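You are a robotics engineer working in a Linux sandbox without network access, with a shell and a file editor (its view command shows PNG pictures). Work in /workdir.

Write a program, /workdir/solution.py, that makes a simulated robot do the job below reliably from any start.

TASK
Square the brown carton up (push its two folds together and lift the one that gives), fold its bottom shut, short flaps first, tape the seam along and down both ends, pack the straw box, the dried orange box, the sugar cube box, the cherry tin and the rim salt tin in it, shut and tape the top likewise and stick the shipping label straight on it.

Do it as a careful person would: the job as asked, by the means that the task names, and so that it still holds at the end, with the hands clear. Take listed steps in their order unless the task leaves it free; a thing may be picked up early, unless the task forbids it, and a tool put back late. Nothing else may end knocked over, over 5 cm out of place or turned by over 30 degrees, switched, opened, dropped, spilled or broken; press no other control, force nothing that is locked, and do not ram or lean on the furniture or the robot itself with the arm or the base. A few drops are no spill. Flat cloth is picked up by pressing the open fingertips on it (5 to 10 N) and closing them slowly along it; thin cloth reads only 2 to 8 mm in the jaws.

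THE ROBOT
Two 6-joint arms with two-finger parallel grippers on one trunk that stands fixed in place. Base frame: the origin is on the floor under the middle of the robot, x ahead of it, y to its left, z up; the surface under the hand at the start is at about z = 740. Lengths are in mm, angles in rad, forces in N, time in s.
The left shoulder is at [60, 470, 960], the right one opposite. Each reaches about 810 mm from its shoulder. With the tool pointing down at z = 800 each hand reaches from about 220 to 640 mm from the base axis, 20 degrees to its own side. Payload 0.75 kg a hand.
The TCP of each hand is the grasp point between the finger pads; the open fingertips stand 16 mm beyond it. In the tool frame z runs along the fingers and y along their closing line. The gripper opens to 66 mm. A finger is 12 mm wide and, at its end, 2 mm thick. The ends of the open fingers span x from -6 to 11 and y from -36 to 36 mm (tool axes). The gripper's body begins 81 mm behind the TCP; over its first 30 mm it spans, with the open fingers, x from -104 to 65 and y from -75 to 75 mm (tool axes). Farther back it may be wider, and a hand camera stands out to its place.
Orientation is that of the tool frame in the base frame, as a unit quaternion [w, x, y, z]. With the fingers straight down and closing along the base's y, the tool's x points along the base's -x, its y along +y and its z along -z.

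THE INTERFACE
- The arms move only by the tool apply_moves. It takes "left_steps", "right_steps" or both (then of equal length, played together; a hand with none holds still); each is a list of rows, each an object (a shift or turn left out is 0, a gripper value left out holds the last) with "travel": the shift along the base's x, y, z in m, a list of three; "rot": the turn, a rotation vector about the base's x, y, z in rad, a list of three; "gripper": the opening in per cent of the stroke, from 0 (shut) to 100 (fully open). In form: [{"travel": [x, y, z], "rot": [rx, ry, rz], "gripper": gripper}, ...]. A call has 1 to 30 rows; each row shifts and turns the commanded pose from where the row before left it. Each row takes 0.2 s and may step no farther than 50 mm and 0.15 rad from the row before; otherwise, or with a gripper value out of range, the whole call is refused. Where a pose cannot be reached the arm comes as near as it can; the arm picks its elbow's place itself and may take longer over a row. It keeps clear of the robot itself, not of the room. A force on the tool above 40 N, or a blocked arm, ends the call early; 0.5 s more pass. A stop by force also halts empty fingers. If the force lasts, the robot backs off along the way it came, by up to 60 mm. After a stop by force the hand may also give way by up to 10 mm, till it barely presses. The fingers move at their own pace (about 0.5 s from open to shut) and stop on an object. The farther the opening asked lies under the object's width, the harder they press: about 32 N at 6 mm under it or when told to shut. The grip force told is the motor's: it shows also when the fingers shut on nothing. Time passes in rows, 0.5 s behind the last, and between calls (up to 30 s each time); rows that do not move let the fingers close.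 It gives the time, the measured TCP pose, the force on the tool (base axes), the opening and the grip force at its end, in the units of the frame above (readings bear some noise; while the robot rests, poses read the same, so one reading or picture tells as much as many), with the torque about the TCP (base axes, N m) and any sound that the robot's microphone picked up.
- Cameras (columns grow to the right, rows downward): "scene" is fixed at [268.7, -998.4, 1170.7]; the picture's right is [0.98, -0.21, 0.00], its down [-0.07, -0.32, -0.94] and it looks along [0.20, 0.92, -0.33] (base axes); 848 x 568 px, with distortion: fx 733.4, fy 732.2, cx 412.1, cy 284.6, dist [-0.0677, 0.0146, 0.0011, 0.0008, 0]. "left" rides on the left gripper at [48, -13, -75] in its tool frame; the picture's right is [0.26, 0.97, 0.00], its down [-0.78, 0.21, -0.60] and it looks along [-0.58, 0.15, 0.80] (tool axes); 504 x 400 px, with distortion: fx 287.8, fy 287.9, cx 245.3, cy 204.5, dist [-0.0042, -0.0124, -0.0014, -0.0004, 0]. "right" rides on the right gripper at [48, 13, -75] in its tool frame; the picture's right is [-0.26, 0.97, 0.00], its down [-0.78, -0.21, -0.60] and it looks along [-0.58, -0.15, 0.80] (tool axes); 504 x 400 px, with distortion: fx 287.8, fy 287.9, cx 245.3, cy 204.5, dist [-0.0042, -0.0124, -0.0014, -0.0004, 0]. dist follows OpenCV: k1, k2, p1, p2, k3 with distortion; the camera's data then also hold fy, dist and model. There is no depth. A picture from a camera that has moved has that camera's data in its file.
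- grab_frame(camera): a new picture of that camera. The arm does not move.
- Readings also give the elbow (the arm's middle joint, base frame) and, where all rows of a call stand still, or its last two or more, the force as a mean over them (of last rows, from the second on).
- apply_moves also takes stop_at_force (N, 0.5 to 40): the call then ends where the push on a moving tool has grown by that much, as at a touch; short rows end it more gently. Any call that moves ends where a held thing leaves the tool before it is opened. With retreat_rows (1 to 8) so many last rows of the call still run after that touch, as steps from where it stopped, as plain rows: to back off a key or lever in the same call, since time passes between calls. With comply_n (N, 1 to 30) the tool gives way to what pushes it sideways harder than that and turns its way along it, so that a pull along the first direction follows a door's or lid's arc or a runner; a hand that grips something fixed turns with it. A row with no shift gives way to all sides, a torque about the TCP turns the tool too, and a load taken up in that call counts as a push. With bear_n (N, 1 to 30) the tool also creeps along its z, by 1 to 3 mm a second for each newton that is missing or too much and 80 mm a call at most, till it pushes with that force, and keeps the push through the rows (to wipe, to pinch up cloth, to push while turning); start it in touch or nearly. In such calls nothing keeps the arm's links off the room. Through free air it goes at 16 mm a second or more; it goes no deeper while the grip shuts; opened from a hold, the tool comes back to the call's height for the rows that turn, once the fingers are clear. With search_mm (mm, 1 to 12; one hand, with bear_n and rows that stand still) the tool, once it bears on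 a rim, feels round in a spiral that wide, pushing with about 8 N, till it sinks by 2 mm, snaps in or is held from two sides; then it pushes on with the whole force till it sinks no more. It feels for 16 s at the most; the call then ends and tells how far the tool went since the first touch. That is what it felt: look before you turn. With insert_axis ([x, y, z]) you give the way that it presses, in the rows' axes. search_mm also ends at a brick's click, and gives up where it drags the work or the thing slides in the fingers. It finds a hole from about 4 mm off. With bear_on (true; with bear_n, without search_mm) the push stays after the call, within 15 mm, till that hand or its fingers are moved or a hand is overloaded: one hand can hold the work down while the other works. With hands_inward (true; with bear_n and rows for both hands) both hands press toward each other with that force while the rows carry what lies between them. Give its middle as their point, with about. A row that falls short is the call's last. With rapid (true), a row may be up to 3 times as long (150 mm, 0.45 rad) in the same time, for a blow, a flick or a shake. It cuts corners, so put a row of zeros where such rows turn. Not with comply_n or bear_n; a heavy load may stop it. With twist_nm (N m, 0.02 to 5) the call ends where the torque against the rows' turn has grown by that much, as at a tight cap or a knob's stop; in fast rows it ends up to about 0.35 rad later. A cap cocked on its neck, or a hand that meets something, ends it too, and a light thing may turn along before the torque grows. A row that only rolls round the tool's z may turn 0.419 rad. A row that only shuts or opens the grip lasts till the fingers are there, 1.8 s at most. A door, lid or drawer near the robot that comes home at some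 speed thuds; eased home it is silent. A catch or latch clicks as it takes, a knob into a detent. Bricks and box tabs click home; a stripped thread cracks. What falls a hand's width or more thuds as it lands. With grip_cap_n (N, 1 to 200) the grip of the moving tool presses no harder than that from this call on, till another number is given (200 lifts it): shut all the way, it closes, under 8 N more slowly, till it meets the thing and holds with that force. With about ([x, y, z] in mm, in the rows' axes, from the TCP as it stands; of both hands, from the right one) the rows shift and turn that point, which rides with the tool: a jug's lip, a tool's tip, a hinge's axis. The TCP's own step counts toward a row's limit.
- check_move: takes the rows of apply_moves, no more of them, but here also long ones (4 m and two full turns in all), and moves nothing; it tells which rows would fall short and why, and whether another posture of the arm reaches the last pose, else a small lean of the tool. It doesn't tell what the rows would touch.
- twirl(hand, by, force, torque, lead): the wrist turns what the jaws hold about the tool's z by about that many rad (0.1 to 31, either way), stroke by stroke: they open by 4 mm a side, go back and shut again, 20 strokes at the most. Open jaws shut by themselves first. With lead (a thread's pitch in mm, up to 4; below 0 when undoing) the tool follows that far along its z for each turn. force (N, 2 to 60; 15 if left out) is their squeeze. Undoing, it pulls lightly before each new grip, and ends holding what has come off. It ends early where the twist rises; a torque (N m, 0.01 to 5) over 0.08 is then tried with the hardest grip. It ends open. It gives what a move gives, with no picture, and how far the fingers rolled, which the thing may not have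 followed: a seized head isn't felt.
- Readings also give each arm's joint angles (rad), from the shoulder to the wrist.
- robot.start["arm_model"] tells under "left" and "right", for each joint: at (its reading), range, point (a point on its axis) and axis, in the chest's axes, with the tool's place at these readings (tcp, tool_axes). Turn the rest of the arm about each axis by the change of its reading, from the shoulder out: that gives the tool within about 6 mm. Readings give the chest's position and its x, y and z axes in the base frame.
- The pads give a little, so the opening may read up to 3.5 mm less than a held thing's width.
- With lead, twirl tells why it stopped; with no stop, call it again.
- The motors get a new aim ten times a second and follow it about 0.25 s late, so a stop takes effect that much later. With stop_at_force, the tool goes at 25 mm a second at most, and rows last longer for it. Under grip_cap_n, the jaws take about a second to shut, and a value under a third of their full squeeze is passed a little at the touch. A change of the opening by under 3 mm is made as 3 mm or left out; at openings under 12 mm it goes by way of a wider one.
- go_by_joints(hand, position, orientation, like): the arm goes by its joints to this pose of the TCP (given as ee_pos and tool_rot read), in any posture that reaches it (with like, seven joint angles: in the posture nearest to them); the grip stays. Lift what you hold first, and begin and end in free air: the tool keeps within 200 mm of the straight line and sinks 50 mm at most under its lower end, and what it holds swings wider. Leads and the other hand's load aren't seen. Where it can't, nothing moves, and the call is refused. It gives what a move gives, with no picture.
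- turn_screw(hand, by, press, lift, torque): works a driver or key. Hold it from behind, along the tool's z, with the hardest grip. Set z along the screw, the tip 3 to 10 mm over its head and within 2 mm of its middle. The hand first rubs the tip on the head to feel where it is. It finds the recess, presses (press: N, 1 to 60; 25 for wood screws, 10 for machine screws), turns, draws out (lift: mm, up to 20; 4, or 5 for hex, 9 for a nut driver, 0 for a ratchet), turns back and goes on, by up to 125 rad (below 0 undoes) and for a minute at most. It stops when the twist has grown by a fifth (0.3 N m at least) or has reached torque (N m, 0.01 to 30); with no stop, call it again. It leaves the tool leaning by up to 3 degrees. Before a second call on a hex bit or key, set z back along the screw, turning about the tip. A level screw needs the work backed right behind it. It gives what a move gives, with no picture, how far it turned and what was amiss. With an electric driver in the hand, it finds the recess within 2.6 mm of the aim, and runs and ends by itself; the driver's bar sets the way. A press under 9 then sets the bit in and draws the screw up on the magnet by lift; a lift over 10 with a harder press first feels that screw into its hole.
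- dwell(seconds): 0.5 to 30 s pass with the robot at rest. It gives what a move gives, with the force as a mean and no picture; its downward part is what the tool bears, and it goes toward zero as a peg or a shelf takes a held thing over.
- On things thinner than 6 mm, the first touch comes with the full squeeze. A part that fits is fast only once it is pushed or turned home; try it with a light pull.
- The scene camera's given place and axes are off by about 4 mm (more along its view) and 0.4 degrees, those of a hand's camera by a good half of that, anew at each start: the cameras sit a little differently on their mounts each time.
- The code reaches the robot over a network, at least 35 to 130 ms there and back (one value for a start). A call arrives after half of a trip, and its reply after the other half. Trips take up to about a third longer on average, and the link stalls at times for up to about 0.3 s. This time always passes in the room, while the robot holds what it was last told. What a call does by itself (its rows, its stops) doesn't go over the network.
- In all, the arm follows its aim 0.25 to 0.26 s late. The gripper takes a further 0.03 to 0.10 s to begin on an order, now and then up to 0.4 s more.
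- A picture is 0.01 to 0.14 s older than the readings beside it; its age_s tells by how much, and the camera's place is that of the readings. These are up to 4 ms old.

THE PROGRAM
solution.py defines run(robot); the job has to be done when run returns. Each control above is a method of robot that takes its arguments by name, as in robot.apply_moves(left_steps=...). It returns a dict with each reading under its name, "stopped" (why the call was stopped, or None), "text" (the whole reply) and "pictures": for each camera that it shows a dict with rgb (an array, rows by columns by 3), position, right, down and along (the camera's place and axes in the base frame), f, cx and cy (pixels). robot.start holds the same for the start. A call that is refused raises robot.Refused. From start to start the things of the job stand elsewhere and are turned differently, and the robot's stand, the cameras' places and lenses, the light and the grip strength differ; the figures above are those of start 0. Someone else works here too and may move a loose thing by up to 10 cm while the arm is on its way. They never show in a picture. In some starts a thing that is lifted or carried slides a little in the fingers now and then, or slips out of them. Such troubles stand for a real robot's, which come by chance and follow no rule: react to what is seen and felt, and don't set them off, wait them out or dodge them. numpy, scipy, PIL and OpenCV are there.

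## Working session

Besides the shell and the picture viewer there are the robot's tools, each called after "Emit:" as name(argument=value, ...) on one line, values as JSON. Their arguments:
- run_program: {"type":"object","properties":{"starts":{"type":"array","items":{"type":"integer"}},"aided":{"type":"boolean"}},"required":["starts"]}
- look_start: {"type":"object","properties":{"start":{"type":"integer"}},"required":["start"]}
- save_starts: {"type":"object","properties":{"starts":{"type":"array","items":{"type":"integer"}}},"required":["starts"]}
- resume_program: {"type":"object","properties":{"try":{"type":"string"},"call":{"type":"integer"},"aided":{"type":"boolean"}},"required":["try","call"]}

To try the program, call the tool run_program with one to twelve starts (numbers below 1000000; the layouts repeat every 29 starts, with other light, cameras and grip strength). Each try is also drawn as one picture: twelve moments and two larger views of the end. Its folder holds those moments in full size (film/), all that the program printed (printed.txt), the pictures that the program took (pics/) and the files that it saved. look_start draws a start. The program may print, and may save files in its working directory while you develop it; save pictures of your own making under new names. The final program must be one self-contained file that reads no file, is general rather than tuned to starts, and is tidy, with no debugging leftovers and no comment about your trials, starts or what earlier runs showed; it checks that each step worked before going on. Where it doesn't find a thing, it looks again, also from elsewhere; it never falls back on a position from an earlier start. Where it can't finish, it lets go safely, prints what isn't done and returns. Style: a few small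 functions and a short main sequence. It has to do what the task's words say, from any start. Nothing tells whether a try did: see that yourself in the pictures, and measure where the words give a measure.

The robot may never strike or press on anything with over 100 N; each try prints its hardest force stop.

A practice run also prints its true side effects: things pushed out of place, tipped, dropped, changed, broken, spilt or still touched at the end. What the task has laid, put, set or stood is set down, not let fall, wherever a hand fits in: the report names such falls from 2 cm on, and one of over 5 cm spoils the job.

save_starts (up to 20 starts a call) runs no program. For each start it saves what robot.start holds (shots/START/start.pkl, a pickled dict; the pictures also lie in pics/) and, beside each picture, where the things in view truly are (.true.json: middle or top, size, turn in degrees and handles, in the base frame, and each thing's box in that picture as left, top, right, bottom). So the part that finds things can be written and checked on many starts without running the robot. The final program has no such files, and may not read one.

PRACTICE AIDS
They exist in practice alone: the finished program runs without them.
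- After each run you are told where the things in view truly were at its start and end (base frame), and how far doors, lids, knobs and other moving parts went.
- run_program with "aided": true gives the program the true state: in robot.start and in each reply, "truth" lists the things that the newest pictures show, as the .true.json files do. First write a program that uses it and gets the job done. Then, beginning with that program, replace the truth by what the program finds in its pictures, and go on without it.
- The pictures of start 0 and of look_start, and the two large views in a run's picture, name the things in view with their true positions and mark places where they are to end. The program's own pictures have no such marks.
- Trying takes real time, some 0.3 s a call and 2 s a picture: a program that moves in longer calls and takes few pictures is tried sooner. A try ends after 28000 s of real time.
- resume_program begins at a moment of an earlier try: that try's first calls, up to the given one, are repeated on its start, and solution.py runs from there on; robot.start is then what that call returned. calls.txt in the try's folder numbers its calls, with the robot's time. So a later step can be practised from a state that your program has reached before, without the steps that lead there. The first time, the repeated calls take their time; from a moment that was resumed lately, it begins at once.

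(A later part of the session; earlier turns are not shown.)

```bash
cd /workdir && cat dev.py gun.py whole.py solution.py merge.py head.txt; cat t23.py t24.py
```

```text
import pickle,sys,os
from core import *
np.set_printoptions(suppress=True,linewidth=200,precision=2)
class DevRig(Rig):
    n=0; verbose=True
    def __init__(s,robot):
        s.truth={}; s.mem={}; s.states={}; super().__init__(robot)
    def take(s,r):
        s.seen=[]
        for t in r.get('truth') or []: s.truth[t['name']]=t; s.seen.append(t['name'])
        return super().take(r)
    def call(s,control,**k):
        r=super().call(control,**k); s.n+=1
        if control=='apply_moves':
            with open('load.pkl','ab') as f: pickle.dump([(a.name,a.q,a.true_joints(a.read),a.slack,s.force(a),np.array(r[a.name+'_wrist_torque'])) for a in s.arms],f)
        extra=[l for l in r['text'].split('\n') if not l.startswith(('stops so far','left_','right_','time_s','chest','left joints','right joints','pictures','truth'))]
        if extra and control!='grab_frame': print(f'  #{s.n} >>',extra)
        return r
    def show(s,tag='',*arms):
        for a in arms or s.arms:
            t,g=a.tool,a.goal
            print(f"#{s.n} {tag} {a.name[0]} p{np.round(t[:3,3]).astype(int)} e{np.round(t[:3,3]-g[:3,3],1)} er{np.round(np.degrees(rotvec(t[:3,:3]@g[:3,:3].T)),1)} F{np.round(s.force(a)).astype(int)} w{s.width(a)} q{np.round(a.read,1)}")
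    def snap(s,cam='scene',tag=''):
        cam=getattr(cam,'name',cam)
        r=s.call('grab_frame',camera=cam); p=r['pictures'][cam]; name=f'p_{s.n:03d}{tag}_{cam}'
        cv2.imwrite(name+'.png',p['rgb'][:,:,::-1])
        pickle.dump(dict(pic=p,truth=r.get('truth'),r={k:v for k,v in s.reply.items() if k not in('pictures','truth')},arms=s.arms,tones=s.tones),open(name+'.pkl','wb'))
        return p
    def look(s,arm=None,tag=''):
        name=arm.name if arm else 'scene'
        view=View(s.snap(name,tag),arm); s.tones.setdefault(name,view.balance(s.tones.get(name))); return view
    def angles(s,tag=''):
        import io,contextlib
        b=io.StringIO()
        with contextlib.redirect_stdout(b): s._angles('')
        l=b.getvalue().split(' ',1)[1].strip(); print(f'#{s.n} {tag}',l if l!=getattr(s,'_last','') else '='); s._last=l
    def _angles(s,tag=''):
        t=s.truth; c=t.get('brown carton',{}); i=t.get('brown carton inside',{})
        short=lambda k:''.join(w[0] if w not in('back','bottom') else {'back':'k','bottom':'B'}[w] for w in k.split()[2:]).replace('tf','T').replace('Bf','B')
        print(f'#{s.n} {tag}','front' ,c.get('centre') if 'brown carton' in s.seen else None,c.get('yaw'),c.get('tilt'),'in',i.get('top'),i.get('yaw'),' '.join(f"{short(k)}={t[k]['now']:.{1 if 'wall' in k else 0}f}" for k in sorted(s.seen) if 'now' in t[k] and 'carton' in k and abs(t[k]['now'])>.9 and 'back wall' not in k))
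    def item(s,it,tag,arm=None,grip=None):
        t=s.truth.get({'tape gun':'red tape gun'}.get(it.name,it.name),{}); fresh='' if t.get('name') in s.seen else 'STALE'
        out=f"#{s.n} {it.name[:6]} {tag} true {t.get('centre')} {t.get('yaw')} tilt {t.get('tilt')} {fresh}"
        if tag=='seen': out+=f" est {np.round(it.dbg[1],1)} score {it.dbg[0]:.2f} m {it.dbg[2]:.2f}"
        if arm: out+=f" w {s.width(arm)} e {np.round(arm.tool[:3,3]-arm.goal[:3,3],1)} F {np.round(s.force(arm))}"
        if grip is not None: out+=f" held {np.round(apply(arm.tool@inverse(grip),Z*it.size[2]/2),1)}"
        print(out)
    def lab(s,tag):
        t=s.truth['shipping label']; print(f'#{s.n} label {tag}',t['centre'],t['yaw'],'tilt',t['tilt'],t['foot_top_z'],{k:v for k,v in t.items() if k not in('name','centre','size','yaw','tilt','foot_top_z','box')} if tag=='dabbed' else '','' if 'shipping label' in s.seen else 'STALE','e',np.round(s.right.tool[:3,3]-s.right.goal[:3,3]),'F',np.round(s.force(s.right)),np.round(s.force(s.left)))
    def where(s,C,square=0,flaps=()):
        print(f'#{s.n} located',np.round(C[:3,3],1),round(bearing(C[:3,0])-90,1),'sq',round(square,1),np.round(flaps),'m',round(s.dbg[1],2),end=' | '); s.angles()
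    def mark(s,name):
        while name in s.states: name+='2'
        d={k:v for k,v in s.__dict__.items() if k not in('robot','reply','states')}
        s.states[name]=pickle.dumps(d); pickle.dump(s.states,open('marks.pkl','wb')); print(f'== mark {name} at call {s.n}')
    @classmethod
    def resume(cls,robot,run,name):
        s=cls.__new__(cls); s.states=pickle.load(open(f'/workdir/runs/{run}/marks.pkl','rb'))
        s.__dict__.update(pickle.loads(s.states[name])); s.robot=robot; s.heard=''
        s.states={k:s.states[k] for k in list(s.states)[:list(s.states).index(name)+1]}
        for a in s.arms: a.adrift=getattr(a,'adrift',False); a.load=np.pad(a.load,(0,6-len(a.load)))
        s.take(robot.start); pickle.dump(s.states,open('marks.pkl','wb')); return s
DOWN=turn(Y,180)
def cal0(rig):
    rig.left.offset=np.radians([0.53,-0.1,0.1,-0.14,-2.0,0.3]); rig.left.mount=vec(3.8,1.4,-3.6,*np.radians([.19,-.43,0]))
    rig.right.offset=np.radians([1.48,0.0,-0.02,-3.08,-1.0,1.97]); rig.right.mount=vec(-1.9,-.2,2.5,*np.radians([-.25,-.15,0]))
    for a in rig.arms: rig.resync(a)
def viewpose(arm,eye,at,down):
    return pose(eye,axes_from(np.array(at,float)-eye,y=np.array(down,float)))@inverse(arm.camera)
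def load(f):
    d=pickle.load(open(f,'rb')); cam=f.split('_')[-1][:-4]
    arm={'left':d['arms'][0],'right':d['arms'][1]}.get(cam); v=View(d['pic'],arm); v.d=d; v.balance(d.get('tones',{}).get(cam)); return v
def ortho(v,frame,ur,vr,s=3,grid=20,gamma=.55):
    """picture of the xy plane of frame; x to the right, y up"""
    u=np.arange(ur[0],ur[1],1/s); w=np.arange(vr[1],vr[0],-1/s); U,V=np.meshgrid(u,w)
    uv=v.project(apply(frame,np.stack([U,V,0*U],-1))).astype(np.float32)
    im=cv2.remap(v.rgb[:,:,::-1],uv[...,0],uv[...,1],cv2.INTER_CUBIC); im=np.clip(255*(im/255.)**gamma,0,255).astype(np.uint8); o=im.copy()
    for a in range(int(np.ceil(ur[0]/grid))*grid,ur[1],grid):
        c=int((a-ur[0])*s); cv2.line(o,(c,0),(c,9999),(0,255,0),1); cv2.putText(im,str(a),(c+2,12),0,.4,(0,255,255),1)
    for a in range(int(np.ceil(vr[0]/grid))*grid,vr[1],grid):
        c=int((vr[1]-a)*s); cv2.line(o,(0,c),(9999,c),(0,255,0),1); cv2.putText(im,str(a),(2,c-2),0,.4,(0,255,255),1)
    return cv2.addWeighted(im,.75,o,.25,0)

def overlay(v,parts,colours=None,size=200,pad=14,reach=3):
    marks,at,n=outline(v,parts,spacing=4)
    if len(at)<5: return None
    c=(at.min(0)+at.max(0))/2; r=np.ptp(at,axis=0).max()/2+pad; s=size/2/r
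    M=np.array([[s,0,size/2-s*c[0]],[0,s,size/2-s*c[1]]]); im=cv2.warpAffine(v.rgb[:,:,::-1],M,(size,size),flags=cv2.INTER_CUBIC)
    im=np.clip(255*(im/255.)**.7,0,255).astype(np.uint8); P=lambda p:tuple(np.round(M@np.r_[p,1]).astype(int).tolist())
    if colours:
        f,e=find_steps(*colours(v),at,n,reach)
        for p in e[f]: cv2.circle(im,P(p),1,(255,0,0),-1)
    for p in at: cv2.circle(im,P(p),0,(0,255,0),-1)
    return im
def sheet(ims,cols,name='/workdir/v/m.png'):
    ims=[i for i in ims if i is not None]; ims+=[ims[0]*0]*(-len(ims)%cols)
    cv2.imwrite(name,np.vstack([np.hstack(ims[k:k+cols]) for k in range(0,len(ims),cols)]))
from dev import *
from steps import *
ROLLER=vec(142,-50,0)
def gun_at(roller,s,psi):
    u=-Z*cos(psi)-s*sin(psi); w=np.cross(Z,s)
    return pose(roller,axes_from(w,x=u))@pose(-ROLLER)
def gs(g,tag=''):
    t=g.truth['red tape gun']; R=g.right
    print(g.n,tag,'gun',t['centre'],t['yaw'],t['tilt'],'in hand',np.round(apply(inverse(R.tool),np.array([t['centre'],t['handles'][0]])+(4,-2,0))).tolist() if 'red tape gun' in g.seen else None,{k:g.truth[k] for k in g.seen if 'tape' in k and 'gun' not in k})
def held(g):
    T=g.truth['red tape gun']; p=apply(inverse(g.right.tool),np.array([T['centre'],T['handles'][0]])+(4,-2,0)); d=p[0]-p[1]
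    beta=np.degrees(np.arctan2(d[2],d[0])); w=unit(np.cross(d,-Y)); u=turn(w,-np.degrees(np.arctan2(17,93.5)))@unit(d)
    return inverse(pose(p[0],np.column_stack([u,np.cross(w,u),w]))),beta
def dense(key,step=25):
    out=[key[0]]
    for a,b in zip(key,key[1:]):
        a,b=np.array(a,float),np.array(b,float); n=int(np.ceil(max(np.linalg.norm((b-a)[:2]),abs(b-a)[2]*3.3)/step))
        out+=[a+(b-a)*(i+1)/n for i in range(n)]
    return out
class Tp:
    def __init__(t,g,c,h):
        t.g,t.c,t.s=g,vec(*c),level(h+90); t.known=set(g.truth); t.H,_=held(g)
    def P(t,a,z,psi,x=0): return gun_at(t.c+t.s*a+Z*z+np.cross(Z,t.s)*x,t.s,psi)@t.H
    def rip(t): return 'heard: rip' in t.g.reply['text']
    def rep(t,tag,ang=True):
        g=t.g; R=g.right; h,b=held(g); r=apply(R.tool@inverse(h),ROLLER)-t.c; F=g.force(R); u=(R.tool@inverse(h))[:3,0]
        print(f'#{g.n} {tag} beta {b:.0f} roller along {r@t.s:.0f} across {r@np.cross(Z,t.s):.0f} z {r[2]:.0f} psi {np.degrees(np.arctan2(-u@t.s,-u[2])):.0f} F {F@t.s:.0f} {F[2]:.0f}',{k:g.truth[k] for k in g.seen if k not in t.known} or '',end=' ')
        g.angles() if ang else print()
def _gun(g,tag=''):
    T=g.truth['red tape gun']; H,b=held(g); R=g.right
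    print(f'#{g.n} {tag} gun',T['centre'],T['yaw'],T['tilt'],T['foot_top_z'][0],'grip at',np.round(H[:3,3],1),f'beta {b:.1f} w {g.width(R)} F',g.reply['right_gripper_force'],'e',np.round(R.tool[:3,3]-R.goal[:3,3]),np.round(R.read[3:],2),'' if 'red tape gun' in g.seen else 'STALE')
DevRig.gun=_gun
def true_gun(g):
    T=g.truth['red tape gun']; return pose(np.array(T['centre'])+(4,-2,0),turn(Z,T['yaw']))
def _tp(g,C,stage):
    R=g.right; h,b=held(g); G=inverse(C)@R.tool@inverse(h); r=apply(G,ROLLER); u=G[:3,0]; F=g.force(R)@C[:3,:3]
    e=(R.tool[:3,3]-R.goal[:3,3])@C[:3,:3]
    print(f'#{g.n} to {np.round(stage).astype(int)} beta {b:.0f} roller {r[0]:.0f} {ON_BOTTOM-r[2]:.0f} across {r[1]:.0f} psi {np.degrees(np.arctan2(-u[0],-u[2])):.0f} F {F[0]:.0f} {F[2]:.0f} e {np.round(e)}',end=' '); g.angles()
DevRig.tp=_tp
def logged(f):
    import contextlib,traceback
    def run(robot):
        with open('log.txt','w',buffering=1) as o, contextlib.redirect_stdout(o):
            try: f(robot); print('DONE')
            except Failed as e: print('FAILED',e); cv2.imwrite('p_999_scene.png',robot.grab_frame(camera='scene')['pictures']['scene']['rgb'][:,:,::-1])
            except Exception: print('FAILED',traceback.format_exc()[-900:])
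        L=open('log.txt').read().split('\n'); print('\n'.join(l[:110] for l in L if l.startswith(('Trying','FAILED','Stopped','The carton','label off'))), [l[8:] for l in L if l.startswith('== mark')][-1:])
    return run
import sys; sys.path.insert(0,'/workdir')
from gun import *
import job
job.Rig=DevRig
run=logged(job.run)
import sys; sys.path.insert(0,'/workdir')
from gun import *
from job import *
def run(robot):
    rig=DevRig.resume(robot,'094_start41','gun'); b=rig.mem['bench']; carton=b.carton; left,right=rig.arms; ahead=carton[:3,0]
    x=rig.dbg[0]; grip=pose(x[:3], turn(Z, x[3]) @ turn(Y, -x[4]) @ turn(X, 180))
    def roll(stages, push=0 * Z, speed=50):
        way=[taping(carton, grip, *stage) for stage in stages]
        lever=apply(way[-1]@inverse(grip),ROLLER)-way[-1][:3,3]
        rig.go(right, *way, speed=speed, loads={right: np.r_[push + Z * GUN_WEIGHT,np.cross(lever,push)]})
        rig.tp(carton, stages[-1])
    hanging, clear = right.goal, min(55, carton[2, 3] + ON_BOTTOM - TABLE - 135)
    rig.go(right, shifted(taping(carton, grip, -END - 25, clear, 14), carton[:3, 1] * 140))
    roll([(-END - 22, clear, 14), (-END - 16, 55, 10)], speed=120)
    rig.settle(right)
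    roll([(-END, 55, 10)], speed=30)
    roll([(-END, 55, 10)] * 4, ahead * 7)
    roll([(-END, 8, 12)], ahead * 7)
    roll([(-END, -12, 14), (-END + 12, -18, 15), (-108, -15, 16)])
    roll([(-108, -12, 16)] * 3, -Z * 7)
    roll([(-60, -12, 20)], -Z * 7)
    lift(rig, left)
    aside = shifted(holding_seam(carton, 20), carton[:3, 1] * -65)
    rig.go(left, shifted(aside, Z * 14))
    press(rig, left, aside, 12)
    roll([(0, -12, 28), (110, -12, 52)], -Z * 7, 60)
    roll([(116,-12,54)],-Z*7)
    for a in (20,40,60,80,90):
        roll([(END-12+12*sin(a),3*sin(a)-12*cos(a),55)],-6*(Z*cos(a)+ahead*sin(a)))
    for d in (8,13,18,24,40,60):
        roll([(END,d,55)],-ahead*6)
    roll([(END + 10, 60, 46), (END + 22, 58, 40), (END + 20, -35, 38)], speed=100)
"""core + see + steps + job -> final.py, without the development hooks"""
import ast,re,sys
HOOKS={'angles','show','snap','gun','tp','item','where','mark','lab'}
def debug(node):
    if isinstance(node,ast.Assign):
        t=ast.unparse(node.targets[0]); return t.endswith('.dbg') or t.startswith('rig.mem')
    if isinstance(node,ast.Expr) and isinstance(node.value,ast.Call):
        f=node.value.func
        if isinstance(f,ast.Attribute) and ast.unparse(f.value)=='rig' and f.attr in HOOKS: return True
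        if isinstance(f,ast.Name) and f.id=='print': return not ast.unparse(node.value.args[0]).lstrip('f').startswith(("'Trying","\"Trying","'The carton","\"Stopped","'Stopped"))
    return False
def strip(src):
    lines=src.split('\n')
    for n in sorted((n for n in ast.walk(ast.parse(src)) if debug(n)),key=lambda n:(-n.lineno,-n.col_offset)):
        assert n.lineno==n.end_lineno; l=lines[n.lineno-1]; a,b=l[:n.col_offset],l[n.end_col_offset:]
        lines[n.lineno-1]=(a.rstrip().rstrip(';')+b if a.strip() else a+b.lstrip('; ') if b.strip() else None)
    return '\n'.join(l for l in lines if l is not None)
imports,body=set(),[]
for f in 'core see steps job'.split():
    out=[]
    for l in strip(open(f+'.py').read()).split('\n'):
        if re.match(r'(import|from) ',l):
            if '*' not in l: imports.add(l)
        else: out.append(l)
    body.append('\n'.join(out).strip('\n'))
std=sorted(l for l in imports if not re.search('cv2|numpy|scipy',l)); ext=sorted((l for l in imports if l not in std),key=lambda l:(l[0]=='f',l))
open('final.py','w').write(open('head.txt').read()+'\n'.join(std)+'\n\n'+'\n'.join(ext)+'\n\n'+'\n\n\n'.join(body)+'\n')
src=open('final.py').read(); compile(src,'final.py','exec')
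print(len(src.split('\n')),'lines; longest',max(map(len,src.split('\n'))),'; semicolons:',[l.strip()[:60] for l in src.split('\n') if re.search(r'\); ',l)])
"""Erect a flat carton, tape its bottom, pack five things in it, tape its top and stick a label on it.

The arms are soft and their readings are off, so they are first calibrated on pictures of the flat carton, and every
move is aimed beyond its goal by what sag, friction and load will take. Lengths are in mm, forces in N, and angles in
degrees unless they are the joints'.
"""
from fake import *
from job import *
g=Fake(0); L,R=g.arms
G=pose((-52,-16,-4),turn(Y,-45)@turn(X,180))
def stroke(c,beta):
    grip=pose((-52,-16,-4),turn(Y,-beta)@turn(X,180)); clear=min(55,c[2,3]+ON_BOTTOM-TABLE-135)
    return [taping(c,grip,*s) for s in [(-END-22,clear,14),(-END-16,55,10),(-END,8,12),(-108,-12,16),(-60,-12,20),(0,-12,28),(110,-12,52),(END+10,26,55),(END,68,55),(END+22,58,40),(END+20,-35,38)]]
import functools
@functools.cache
def reach(x,y,h):
    r=1;f=1
    for z in(ON_FLAPS,ON_BOTTOM):
        c=standing(x,y,h,z)
        for beta in(40,50): r=min(r,ease(R,stroke(c,beta)))
        f=min(f,ease(R,wedge(R,c)),ease(L,dragging(L,c,90)),ease(R,dragging(R,c,-40)),ease(L,[holding_seam(c,50)]))
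    return r,f
if __name__=='__main__':
  for x in(340,375,410,445,470):
    for y in(-70,-40,-10,20):
        print(x,y,' '.join('%d:%5.2f/%5.2f'%(h,*reach(x,y,h)) for h in(45,52,60,68,76,85)))
  for i in range(29):
    b=Bench.__new__(Bench); b.items,b.gun,b.label,b.flat=things_of(i); b.plan(g)
    hand=np.vstack([hand_at(t,46) for t in tipping(R,b.gun.pose)])
    print(i,np.round(b.flat[:2,3]),np.round(b.gun.pose[:2,3]),round(bearing(b.gun.pose[:3,0])),np.round(b.taping),round(clearance(hand,[upright_solid(standing(*b.taping,0))])),end=' |\n' if i%2 else ' | ')
from t23 import *
for i in (1,5,9,17,21,24,25,16,3,27):
    b=Bench.__new__(Bench); b.items,b.gun,b.label,b.flat=things_of(i); b.plan(g)
    hand=np.vstack([hand_at(t,46) for t in tipping(R,b.gun.pose)])
    x0=np.clip(410, b.flat[0, 3] - 60, b.flat[0, 3] + 40); out=[]
    for x in x0-vec(-20,0,20,35):
      for y in range(-70,31,10):
        for h in(58,61,64,67,70,73):
            c=clearance(hand,[upright_solid(standing(x,y,h,0))]); f=clearance(footprint((x,y,h)), b.gun.solids())
            if c>-5 and f>15: r=reach(x,y,h); out.append((round(min(c/150,r[0],r[1],.25),2),round(x),y,h,round(c),round(r[0],2)))
    print(i,round(b.flat[0,3]),sorted(out,reverse=True)[:4])
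```

```bash
cd /workdir && export OMP_NUM_THREADS=1 OPENBLAS_NUM_THREADS=1; python3 t23.py; python3 t24.py; grep -h "^rips" runs/094_start*/log.txt | tr '\n' ';'; cat t15.py; cat fake.py
```

```text
340 -70 45:-1.00/ 0.36 52: 0.08/ 0.45 60: 0.26/ 0.50 68: 0.25/ 0.37 76: 0.20/ 0.24 85: 0.14/ 0.02
340 -40 45:-1.00/ 0.30 52:-1.00/ 0.40 60: 0.23/ 0.52 68: 0.27/ 0.42 76: 0.23/ 0.26 85: 0.15/-1.00
340 -10 45:-1.00/ 0.47 52:-1.00/ 0.34 60:-1.00/ 0.47 68: 0.30/ 0.47 76: 0.27/ 0.30 85: 0.17/-1.00
340 20 45:-1.00/ 0.43 52:-1.00/ 0.43 60:-1.00/ 0.42 68: 0.14/ 0.47 76: 0.28/ 0.34 85: 0.08/-1.00
375 -70 45:-1.00/ 0.38 52: 0.10/ 0.48 60: 0.28/ 0.54 68: 0.27/ 0.39 76: 0.17/ 0.27 85:-1.00/-1.00
375 -40 45:-1.00/ 0.32 52:-1.00/ 0.42 60: 0.26/ 0.55 68: 0.28/ 0.44 76: 0.20/ 0.32 85: 0.17/ 0.01
375 -10 45:-1.00/ 0.34 52:-1.00/ 0.37 60:-1.00/ 0.50 68: 0.31/ 0.50 76: 0.23/ 0.38 85: 0.03/ 0.06
375 20 45:-1.00/ 0.30 52:-1.00/ 0.31 60:-1.00/ 0.31 68: 0.18/ 0.44 76: 0.07/ 0.43 85:-1.00/ 0.12
410 -70 45:-1.00/ 0.39 52: 0.11/ 0.48 60: 0.28/ 0.52 68: 0.23/ 0.42 76: 0.16/ 0.28 85:-1.00/ 0.11
410 -40 45:-1.00/ 0.34 52:-1.00/ 0.45 60: 0.28/ 0.55 68: 0.28/ 0.47 76: 0.15/ 0.34 85:-1.00/ 0.16
410 -10 45:-1.00/ 0.35 52:-1.00/ 0.35 60:-1.00/ 0.35 68: 0.18/ 0.33 76:-1.00/ 0.39 85:-1.00/ 0.21
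410 20 45:-1.00/ 0.13 52:-1.00/ 0.14 60:-1.00/ 0.29 68:-1.00/ 0.38 76:-1.00/ 0.34 85:-1.00/ 0.26
445 -70 45:-1.00/ 0.36 52: 0.10/ 0.42 60: 0.31/ 0.46 68: 0.21/ 0.46 76: 0.03/ 0.30 85:-1.00/ 0.16
445 -40 45:-1.00/ 0.36 52:-1.00/ 0.36 60: 0.26/ 0.34 68: 0.08/ 0.32 76:-1.00/ 0.36 85:-1.00/ 0.22
445 -10 45:-1.00/ 0.16 52:-1.00/ 0.24 60:-1.00/ 0.39 68:-1.00/ 0.34 76:-1.00/ 0.33 85:-1.00/ 0.23
445 20 45:-1.00/-1.00 52:-1.00/-1.00 60:-1.00/ 0.15 68:-1.00/ 0.27 76:-1.00/ 0.27 85:-1.00/ 0.16
470 -70 45:-1.00/ 0.30 52: 0.08/ 0.36 60: 0.21/ 0.37 68: 0.03/ 0.34 76:-1.00/ 0.32 85:-1.00/ 0.16
470 -40 45:-1.00/ 0.23 52:-1.00/ 0.37 60: 0.08/ 0.36 68:-1.00/ 0.38 76:-1.00/ 0.31 85:-1.00/ 0.20
470 -10 45:-1.00/-1.00 52:-1.00/ 0.13 60:-1.00/ 0.28 68:-1.00/ 0.34 76:-1.00/ 0.26 85:-1.00/ 0.13
470 20 45:-1.00/-1.00 52:-1.00/-1.00 60:-1.00/ 0.04 68:-1.00/ 0.14 76:-1.00/ 0.19 85:-1.00/ 0.04
0 [475. -50.] [ 520. -372.] 8 [415. -70.  60.] 107 | 1 [458.  40.] [ 598. -224.] 1 [410. -70.  60.] 7 |
2 [475.   0.] [ 515. -309.] 8 [415. -70.  60.] 44 | 3 [425.   0.] [ 477. -300.] 5 [410. -70.  60.] 35 |
4 [466. -99.] [ 620. -344.] 1 [410. -70.  60.] 95 | 5 [378.  64.] [ 502. -225.] -4 [375. -55.  60.] -24 |
6 [ 421. -137.] [ 535. -384.] -4 [410. -70.  60.] 107 | 7 [375.   0.] [ 412. -307.] -1 [410. -70.  60.] 67 |
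8 [425.   0.] [ 478. -329.] -5 [410. -70.  60.] 59 | 9 [525. 100.] [ 572. -217.] -5 [445. -55.  60.] -32 |
10 [425.   0.] [ 480. -339.] -4 [410. -70.  60.] 69 | 11 [396. -64.] [ 460. -327.] 5 [410. -70.  60.] 66 |
12 [ 461. -132.] [ 545. -430.] -8 [410. -70.  60.] 146 | 13 [443. -10.] [ 546. -356.] -9 [410. -70.  60.] 72 |
14 [475. -50.] [ 521. -394.] 5 [415. -70.  60.] 126 | 15 [475. -50.] [ 523. -360.] 6 [415. -70.  60.] 94 |
16 [391. -27.] [ 473. -301.] 3 [410. -70.  60.] 36 | 17 [422.  30.] [ 521. -253.] -18 [410. -70.  60.] -28 |
18 [475. -50.] [ 513. -351.] -8 [415. -70.  60.] 75 | 19 [ 375. -100.] [ 422. -417.] 6 [410. -70.  60.] 170 |
20 [475. -50.] [ 514. -364.] 7 [415. -70.  60.] 99 | 21 [404. -31.] [ 517. -278.] -13 [410. -70.  60.] -2 |
22 [383. -20.] [ 471. -299.] 12 [410. -70.  60.] 40 | 23 [434. -36.] [ 526. -333.] -8 [410. -70.  60.] 55 |
24 [397.  30.] [ 438. -246.] 17 [375. -35.  60.] 28 | 25 [435.  43.] [ 572. -259.] -6 [410. -70.  60.] 12 |
26 [384. -67.] [ 506. -348.] -2 [410. -70.  60.] 76 | 27 [425.   0.] [ 470. -298.] 5 [410. -70.  60.] 35 |
28 [385. -13.] [ 424. -312.] -7 [410. -70.  60.] 63 | 1 458 [(0.25, 390, 0, 67, 51, np.float64(0.28)), (0.25, 390, -10, 70, 42, np.float64(0.27)), (0.25, 390, -10, 67, 45, np.float64(0.32)), (0.25, 390, -20, 67, 40, np.float64(0.31))]
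5 378 [(0.25, 375, 10, 70, 45, np.float64(0.25)), (np.float64(0.25), 375, 0, 73, 40, np.float64(0.25)), (np.float64(0.24), 375, 0, 70, 35, np.float64(0.31)), (np.float64(0.22), 390, 10, 67, 41, np.float64(0.22))]
9 525 [(np.float64(0.08), 430, 0, 64, 16, np.float64(0.08)), (np.float64(0.07), 430, -10, 67, 11, np.float64(0.07)), (np.float64(0.04), 430, -10, 64, 6, np.float64(0.13)), (np.float64(0.04), 430, -20, 70, 6, np.float64(0.05))]
17 422 [(0.25, 390, 0, 67, 41, np.float64(0.28)), (0.25, 390, -10, 70, 38, np.float64(0.27)), (0.25, 375, 10, 70, 53, np.float64(0.25)), (np.float64(0.25), 375, 0, 73, 49, np.float64(0.25))]
21 404 [(np.float64(0.25), 430, -30, 61, 43, np.float64(0.25)), (0.25, 430, -40, 64, 38, np.float64(0.28)), (0.25, 410, -20, 67, 59, np.float64(0.25)), (0.25, 410, -20, 64, 53, np.float64(0.32))]
24 397 [(0.25, 410, -20, 67, 67, np.float64(0.25)), (0.25, 410, -20, 64, 63, np.float64(0.32)), (0.25, 390, 0, 67, 78, np.float64(0.28)), (0.25, 390, -10, 70, 74, np.float64(0.27))]
25 435 [(0.25, 390, 0, 67, 63, np.float64(0.28)), (0.25, 390, -10, 70, 55, np.float64(0.27)), (0.25, 390, -10, 67, 54, np.float64(0.32)), (np.float64(0.25), 390, -20, 73, 47, np.float64(0.25))]
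16 391 [(np.float64(0.25), 430, -30, 61, 82, np.float64(0.25)), (0.25, 430, -40, 64, 80, np.float64(0.28)), (0.25, 430, -40, 61, 74, np.float64(0.33)), (0.25, 430, -50, 67, 76, np.float64(0.26))]
3 425 [(np.float64(0.25), 430, -30, 61, 81, np.float64(0.25)), (0.25, 430, -40, 64, 79, np.float64(0.28)), (0.25, 430, -40, 61, 72, np.float64(0.33)), (0.25, 430, -50, 67, 75, np.float64(0.26))]
27 425 [(np.float64(0.25), 430, -30, 61, 82, np.float64(0.25)), (0.25, 430, -40, 64, 79, np.float64(0.28)), (0.25, 430, -40, 61, 73, np.float64(0.33)), (0.25, 430, -50, 67, 75, np.float64(0.26))]
rips 10 True;rips 11 True;rips 8 True;rips 8 True;rips 12 True;rips 9 True;rips 8 True;rips 13 True;rips 8 True;rips 8 True;rips 12 True;rips 9 True;rips 8 True;rips 10 True;rips 8 True;rips 8 True;rips 10 True;rips 9 True;from fake import *
import job,see
from job import *
def stub(g):
    def find(s,views,t=0): s.dbg=0,0,0; s.pose=on_table(*s.pose[:2,3],bearing(s.pose[:3,0]),s.floor); return True
    Thing.find=find
    Fake.look=lambda s,arm=None:None
    def item(s,it,tag,arm=None,grip=None):
        s.tag=it.name[:3]+'-'+tag
        if tag=='seen': s.O.pop(it.name,0); s.cur=it
        
    Fake.item=item; Fake.where=Fake.tp=lambda *a:0; Fake.lab=lambda s,t:setattr(s,'tag','lab-'+t); Fake.heard=property(lambda s:'rip'*9,lambda s,v:0); Fake.dbg=0
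    Fake.gun=lambda s,t:(setattr(s,'tag','gun-'+t),s.skip.update(('roll','handle','nose')) if t!='let go' else s.skip.clear())
    def mark(s,n): s.tag='after-'+n
    Fake.mark=mark
    Fake.width=lambda s,arm:22 if not hasattr(s,'cur') or s.cur.name=='tape gun' else s.cur.size[1]
    def loc(rig,guess,upper=(0,0,0,0),arms=None,squares=(90,)):
        arms=arms or rig.arms; t=rig.tag; rig.tag='locate'
        for back,aside in((60,230),(130,120))[:3-len(arms)]:
            rig.swing({arm: aim_camera(arm, guess[:3, 3], [(-back - more, (aside + more) * arm.side, 330) for more in (0, 50, 100)]) for arm in arms})
        rig.tag='after-locate-'+t
        return guess,squares[0],upper
    import see
    def lat(rig,e,p,d):
        rig.swing({rig.left: aim_camera(rig.left, e[:3, 3], [(-130,110,230) + vec(-0.6, 1, 0) * more for more in (0, 40, 80)])}); return e
    def ins(rig,carton,item):
        target = apply(carton, (item.slot[0], 0, 0)); back = unit((rig.left.shoulder - target) * (1, 1, 0))
        rig.swing({rig.left: aim_camera(rig.left, target, [back * by + Z * 330 for by in range(40, 200, 30)])}); return True
    job.label_at=lat; job.shows_inside=ins; job.persist=lambda n,step,rec:step(0)
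    job.locate=loc; job.gun_in_hand=lambda rig:pose((-52,-16,-4),turn(Y,-47)@turn(X,180))
def whole(g):
    stub(g); b=Bench.__new__(Bench); b.items,b.gun,b.label,b.flat=things_of(g.i); b.plan(g); b.gun_home=b.gun.pose
    make_room(g,b); erect(g,b); close_end(g,b); turn_upright(g,b)
    fill(g,b); close_end(g,b); g.O['box']=(b.carton,(247,177,105)); g.skip.add('label'); stick_label(g,b)
def one(i):
    import io,contextlib
    with contextlib.redirect_stdout(io.StringIO()): return check(whole,[i],6,True)
if __name__=='__main__':
    import multiprocessing as mp; B={}
    for b in mp.Pool(2).map(one,[int(a) for a in sys.argv[1:]] or range(29),1):
        for k,v in b.items(): B.setdefault(k,[]).extend(v)
    for k,v in B.items():
        if 'carton' not in k and 'handle/take' not in k and 'arms/fold_long' not in k: print('  ',k,' '.join(v[:12]),f'(+{len(v)-12})' if len(v)>12 else '')
"""offline reach + collision check"""
from lay import *
from scipy.spatial.distance import cdist
import functools
def boxpts(lo,hi,n=(3,3,2)): return np.stack(np.meshgrid(*[np.linspace(a,b,k) for a,b,k in zip(lo,hi,n)],indexing='ij'),-1).reshape(-1,3)
@functools.cache
def handpts(w):
    P=[boxpts((-22,-75,-105),(22,75,-78),(2,7,2)),boxpts((45,-30,-97),(65,30,-75),(2,3,2)),boxpts((-103,-22,-135),(-60,22,-98),(3,3,3)),boxpts((-30,-30,-200),(30,30,-105),(2,2,4))]
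    for s in(1,-1):
        for z,xs,t in((16,(-1.2,8.6),2),(-6,(-7,12.9),11.7),(-28,(-17,20),17),(-50,(-27,27),20),(-78,(-27,27),20)):
            P.append([(x,s*(w/2+y),z) for x in xs for y in(0,t)])
    return np.vstack(P)
def sd(P,M,size):
    q=np.abs(apply(inverse(M),P))-np.array(size)/2
    return np.linalg.norm(np.maximum(q,0),axis=-1)+np.minimum(q.max(-1),0)
def obstacles(i):
    t=truth(i); F=on_table(*flat(t)); O={}
    for k,v in t.items():
        if 'carton' in k or 'label' in k or 'gun' in k: continue
        O[k]=(pose(v['centre'],turn(Z,v['yaw'])),v['size'])
    l=t['shipping label']; M=pose(l['centre'],turn(Z,l['yaw']+90))
    O['label']=(M,(114,76,2)); O['feeder']=(M@pose((26,0,-38)),(106,100,74))
    G=F@pose((39,-313,29),turn(Z,5))
    if os.path.exists('/workdir/guns.pkl'):
        g=pickle.load(open('/workdir/guns.pkl','rb')).get(i)
        if g is not None: G=pose(g['centre'],turn(Z,g['yaw']))
    O['roll']=(G@pose((36.5,9.5,-2)),(100,100,54)); O['handle']=(G@pose((-88,-17,0)),(130,20,36)); O['nose']=(G@pose((115,-35,0)),(80,56,58))
    O['platform']=(pose((32,0,683)),(300,1600,300)); O['table']=(pose((600,0,690)),(700,2000,100))
    O['leaflet']=(F@pose((215+45,-50,120),turn(Y,22)),(4,330,260))
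    return O,F,G
class Fake(Rig):
    def __init__(s,i):
        s.i=i; s.O,s.F,s.G=obstacles(i); s.left,s.right=s.arms=Arm('left',1),Arm('right',-1); s.mem={}; s.tag=''; s.near={}; s.skip=set(); s.worst={}; s.held={}
        for a in s.arms: a.q=a.read=parked(a); a.w=66
    def resync(s,a): pass
    def angles(s,tag=''): s.tag=tag or s.tag
    def show(s,*a): pass
    def force(s,a): return np.array([0,0,100.*(apply(a.goal,(-1.2,0,16))[2]<(852 if 'box' in s.O else 740))])
    def snap(s,*a,**k): pass
    def mark(s,*a): pass
    def call(s,*a,**k): pass
    def settle(s,*a,**k): pass
    def jump(s,arm,q): arm.q=arm.read=q
    def width(s,arm): return arm.w
    def body(s,arm):
        T,pts,_=arm.chain(arm.q); sh,el,wr=pts[0],pts[2],pts[3]
        H=apply(T,handpts(arm.w)); A=np.vstack([np.linspace(wr,el,7),np.linspace(el,sh,6)[1:4]])
        if arm in s.held: H=np.vstack([H,apply(T,s.held[arm])])
        return np.vstack([H,A]),np.r_[np.zeros(len(H)),np.full(len(A),38)]
    def note(s,k,d):
        k=k+'/'+s.fn
        if d<s.near.get(k,(1e9,))[0]: s.near[k]=(d,s.tag)
    def play(s,tracks,grips=None,loads=None,**o):
        for a,w in (grips or {}).items(): a.w=w
        f=sys._getframe(1)
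        while f.f_code.co_name in('move','go','swing','grip','bear','both','above','press','lift','roll','dab','<genexpr>'): f=f.f_back
        s.fn=f.f_code.co_name; O=[(k,inverse(M),np.array(z)/2) for k,(M,z) in s.O.items() if k not in s.skip]
        Rm=np.array([o[1][:3,:3].T for o in O]); Tm=np.array([o[1][:3,3] for o in O])[:,None]; Hm=np.array([o[2] for o in O])[:,None]; B={}
        for i in range(max(map(len,tracks.values()))):
            for a,tr in tracks.items():
                q=tr[min(i,len(tr)-1)]; s.note(a.name[0]+'-jointstep',15-np.abs(q-a.q).max()*30); a.q=a.read=q
                P,r=B[a]=s.body(a); D=np.abs(P@Rm+Tm)-Hm; E=np.maximum(D,0); D=(np.sqrt((E*E).sum(-1))+np.minimum(D.max(-1),0)-r).min(1)
                for (k,_,_),d in zip(O,D):
                    if d<20: s.note(a.name[0]+'-'+k,d+(10 if k=='table' else 0))
                s.note(a.name[0]+'-reach',605-np.linalg.norm(a.chain(q)[1][3]-a.shoulder))
                s.note(a.name[0]+'-range',np.degrees(min((q-LOW).min(),(HIGH-q).min())))
            (P,r),(Q,u)=[B[a] if a in B else B.setdefault(a,s.body(a)) for a in s.arms]
            if P[:,1].min()-Q[:,1].max()<100: s.note('arms',(cdist(P,Q)-r[:,None]-u).min()-8)
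        return True
def check(fn,layouts=range(29),lim=8,quiet=False):
    B={}
    for i in layouts:
        g=Fake(i)
        try: fn(g)
        except Failed as e: B.setdefault(f'FAIL@{g.tag}:{str(e)[:14]}',[]).append(str(i))
        for k,(d,t) in g.near.items():
            if d<lim: B.setdefault(f'{k}@{t}',[]).append(f'{i}:{d:.0f}')
    if not quiet:
        for k,v in B.items(): print('  ',k,' '.join(v[:12]),f'(+{len(v)-12})' if len(v)>12 else '')
    return B

from see import *
def things_of(i):
    t=truth(i); items=all_items(); gun=tape_gun(); lab=shipping_label()
    for it in items: it.pose=on_table(*t[it.name]['centre'][:2],t[it.name]['yaw'])
    g=pickle.load(open('/workdir/guns.pkl','rb'))[i]; gun.pose=on_table(*g['centre'][:2],g['yaw'])
    l=t['shipping label']; lab.pose=on_table(*l['centre'][:2],l['yaw']+90)
    return items,gun,lab,on_table(*flat(t))
```

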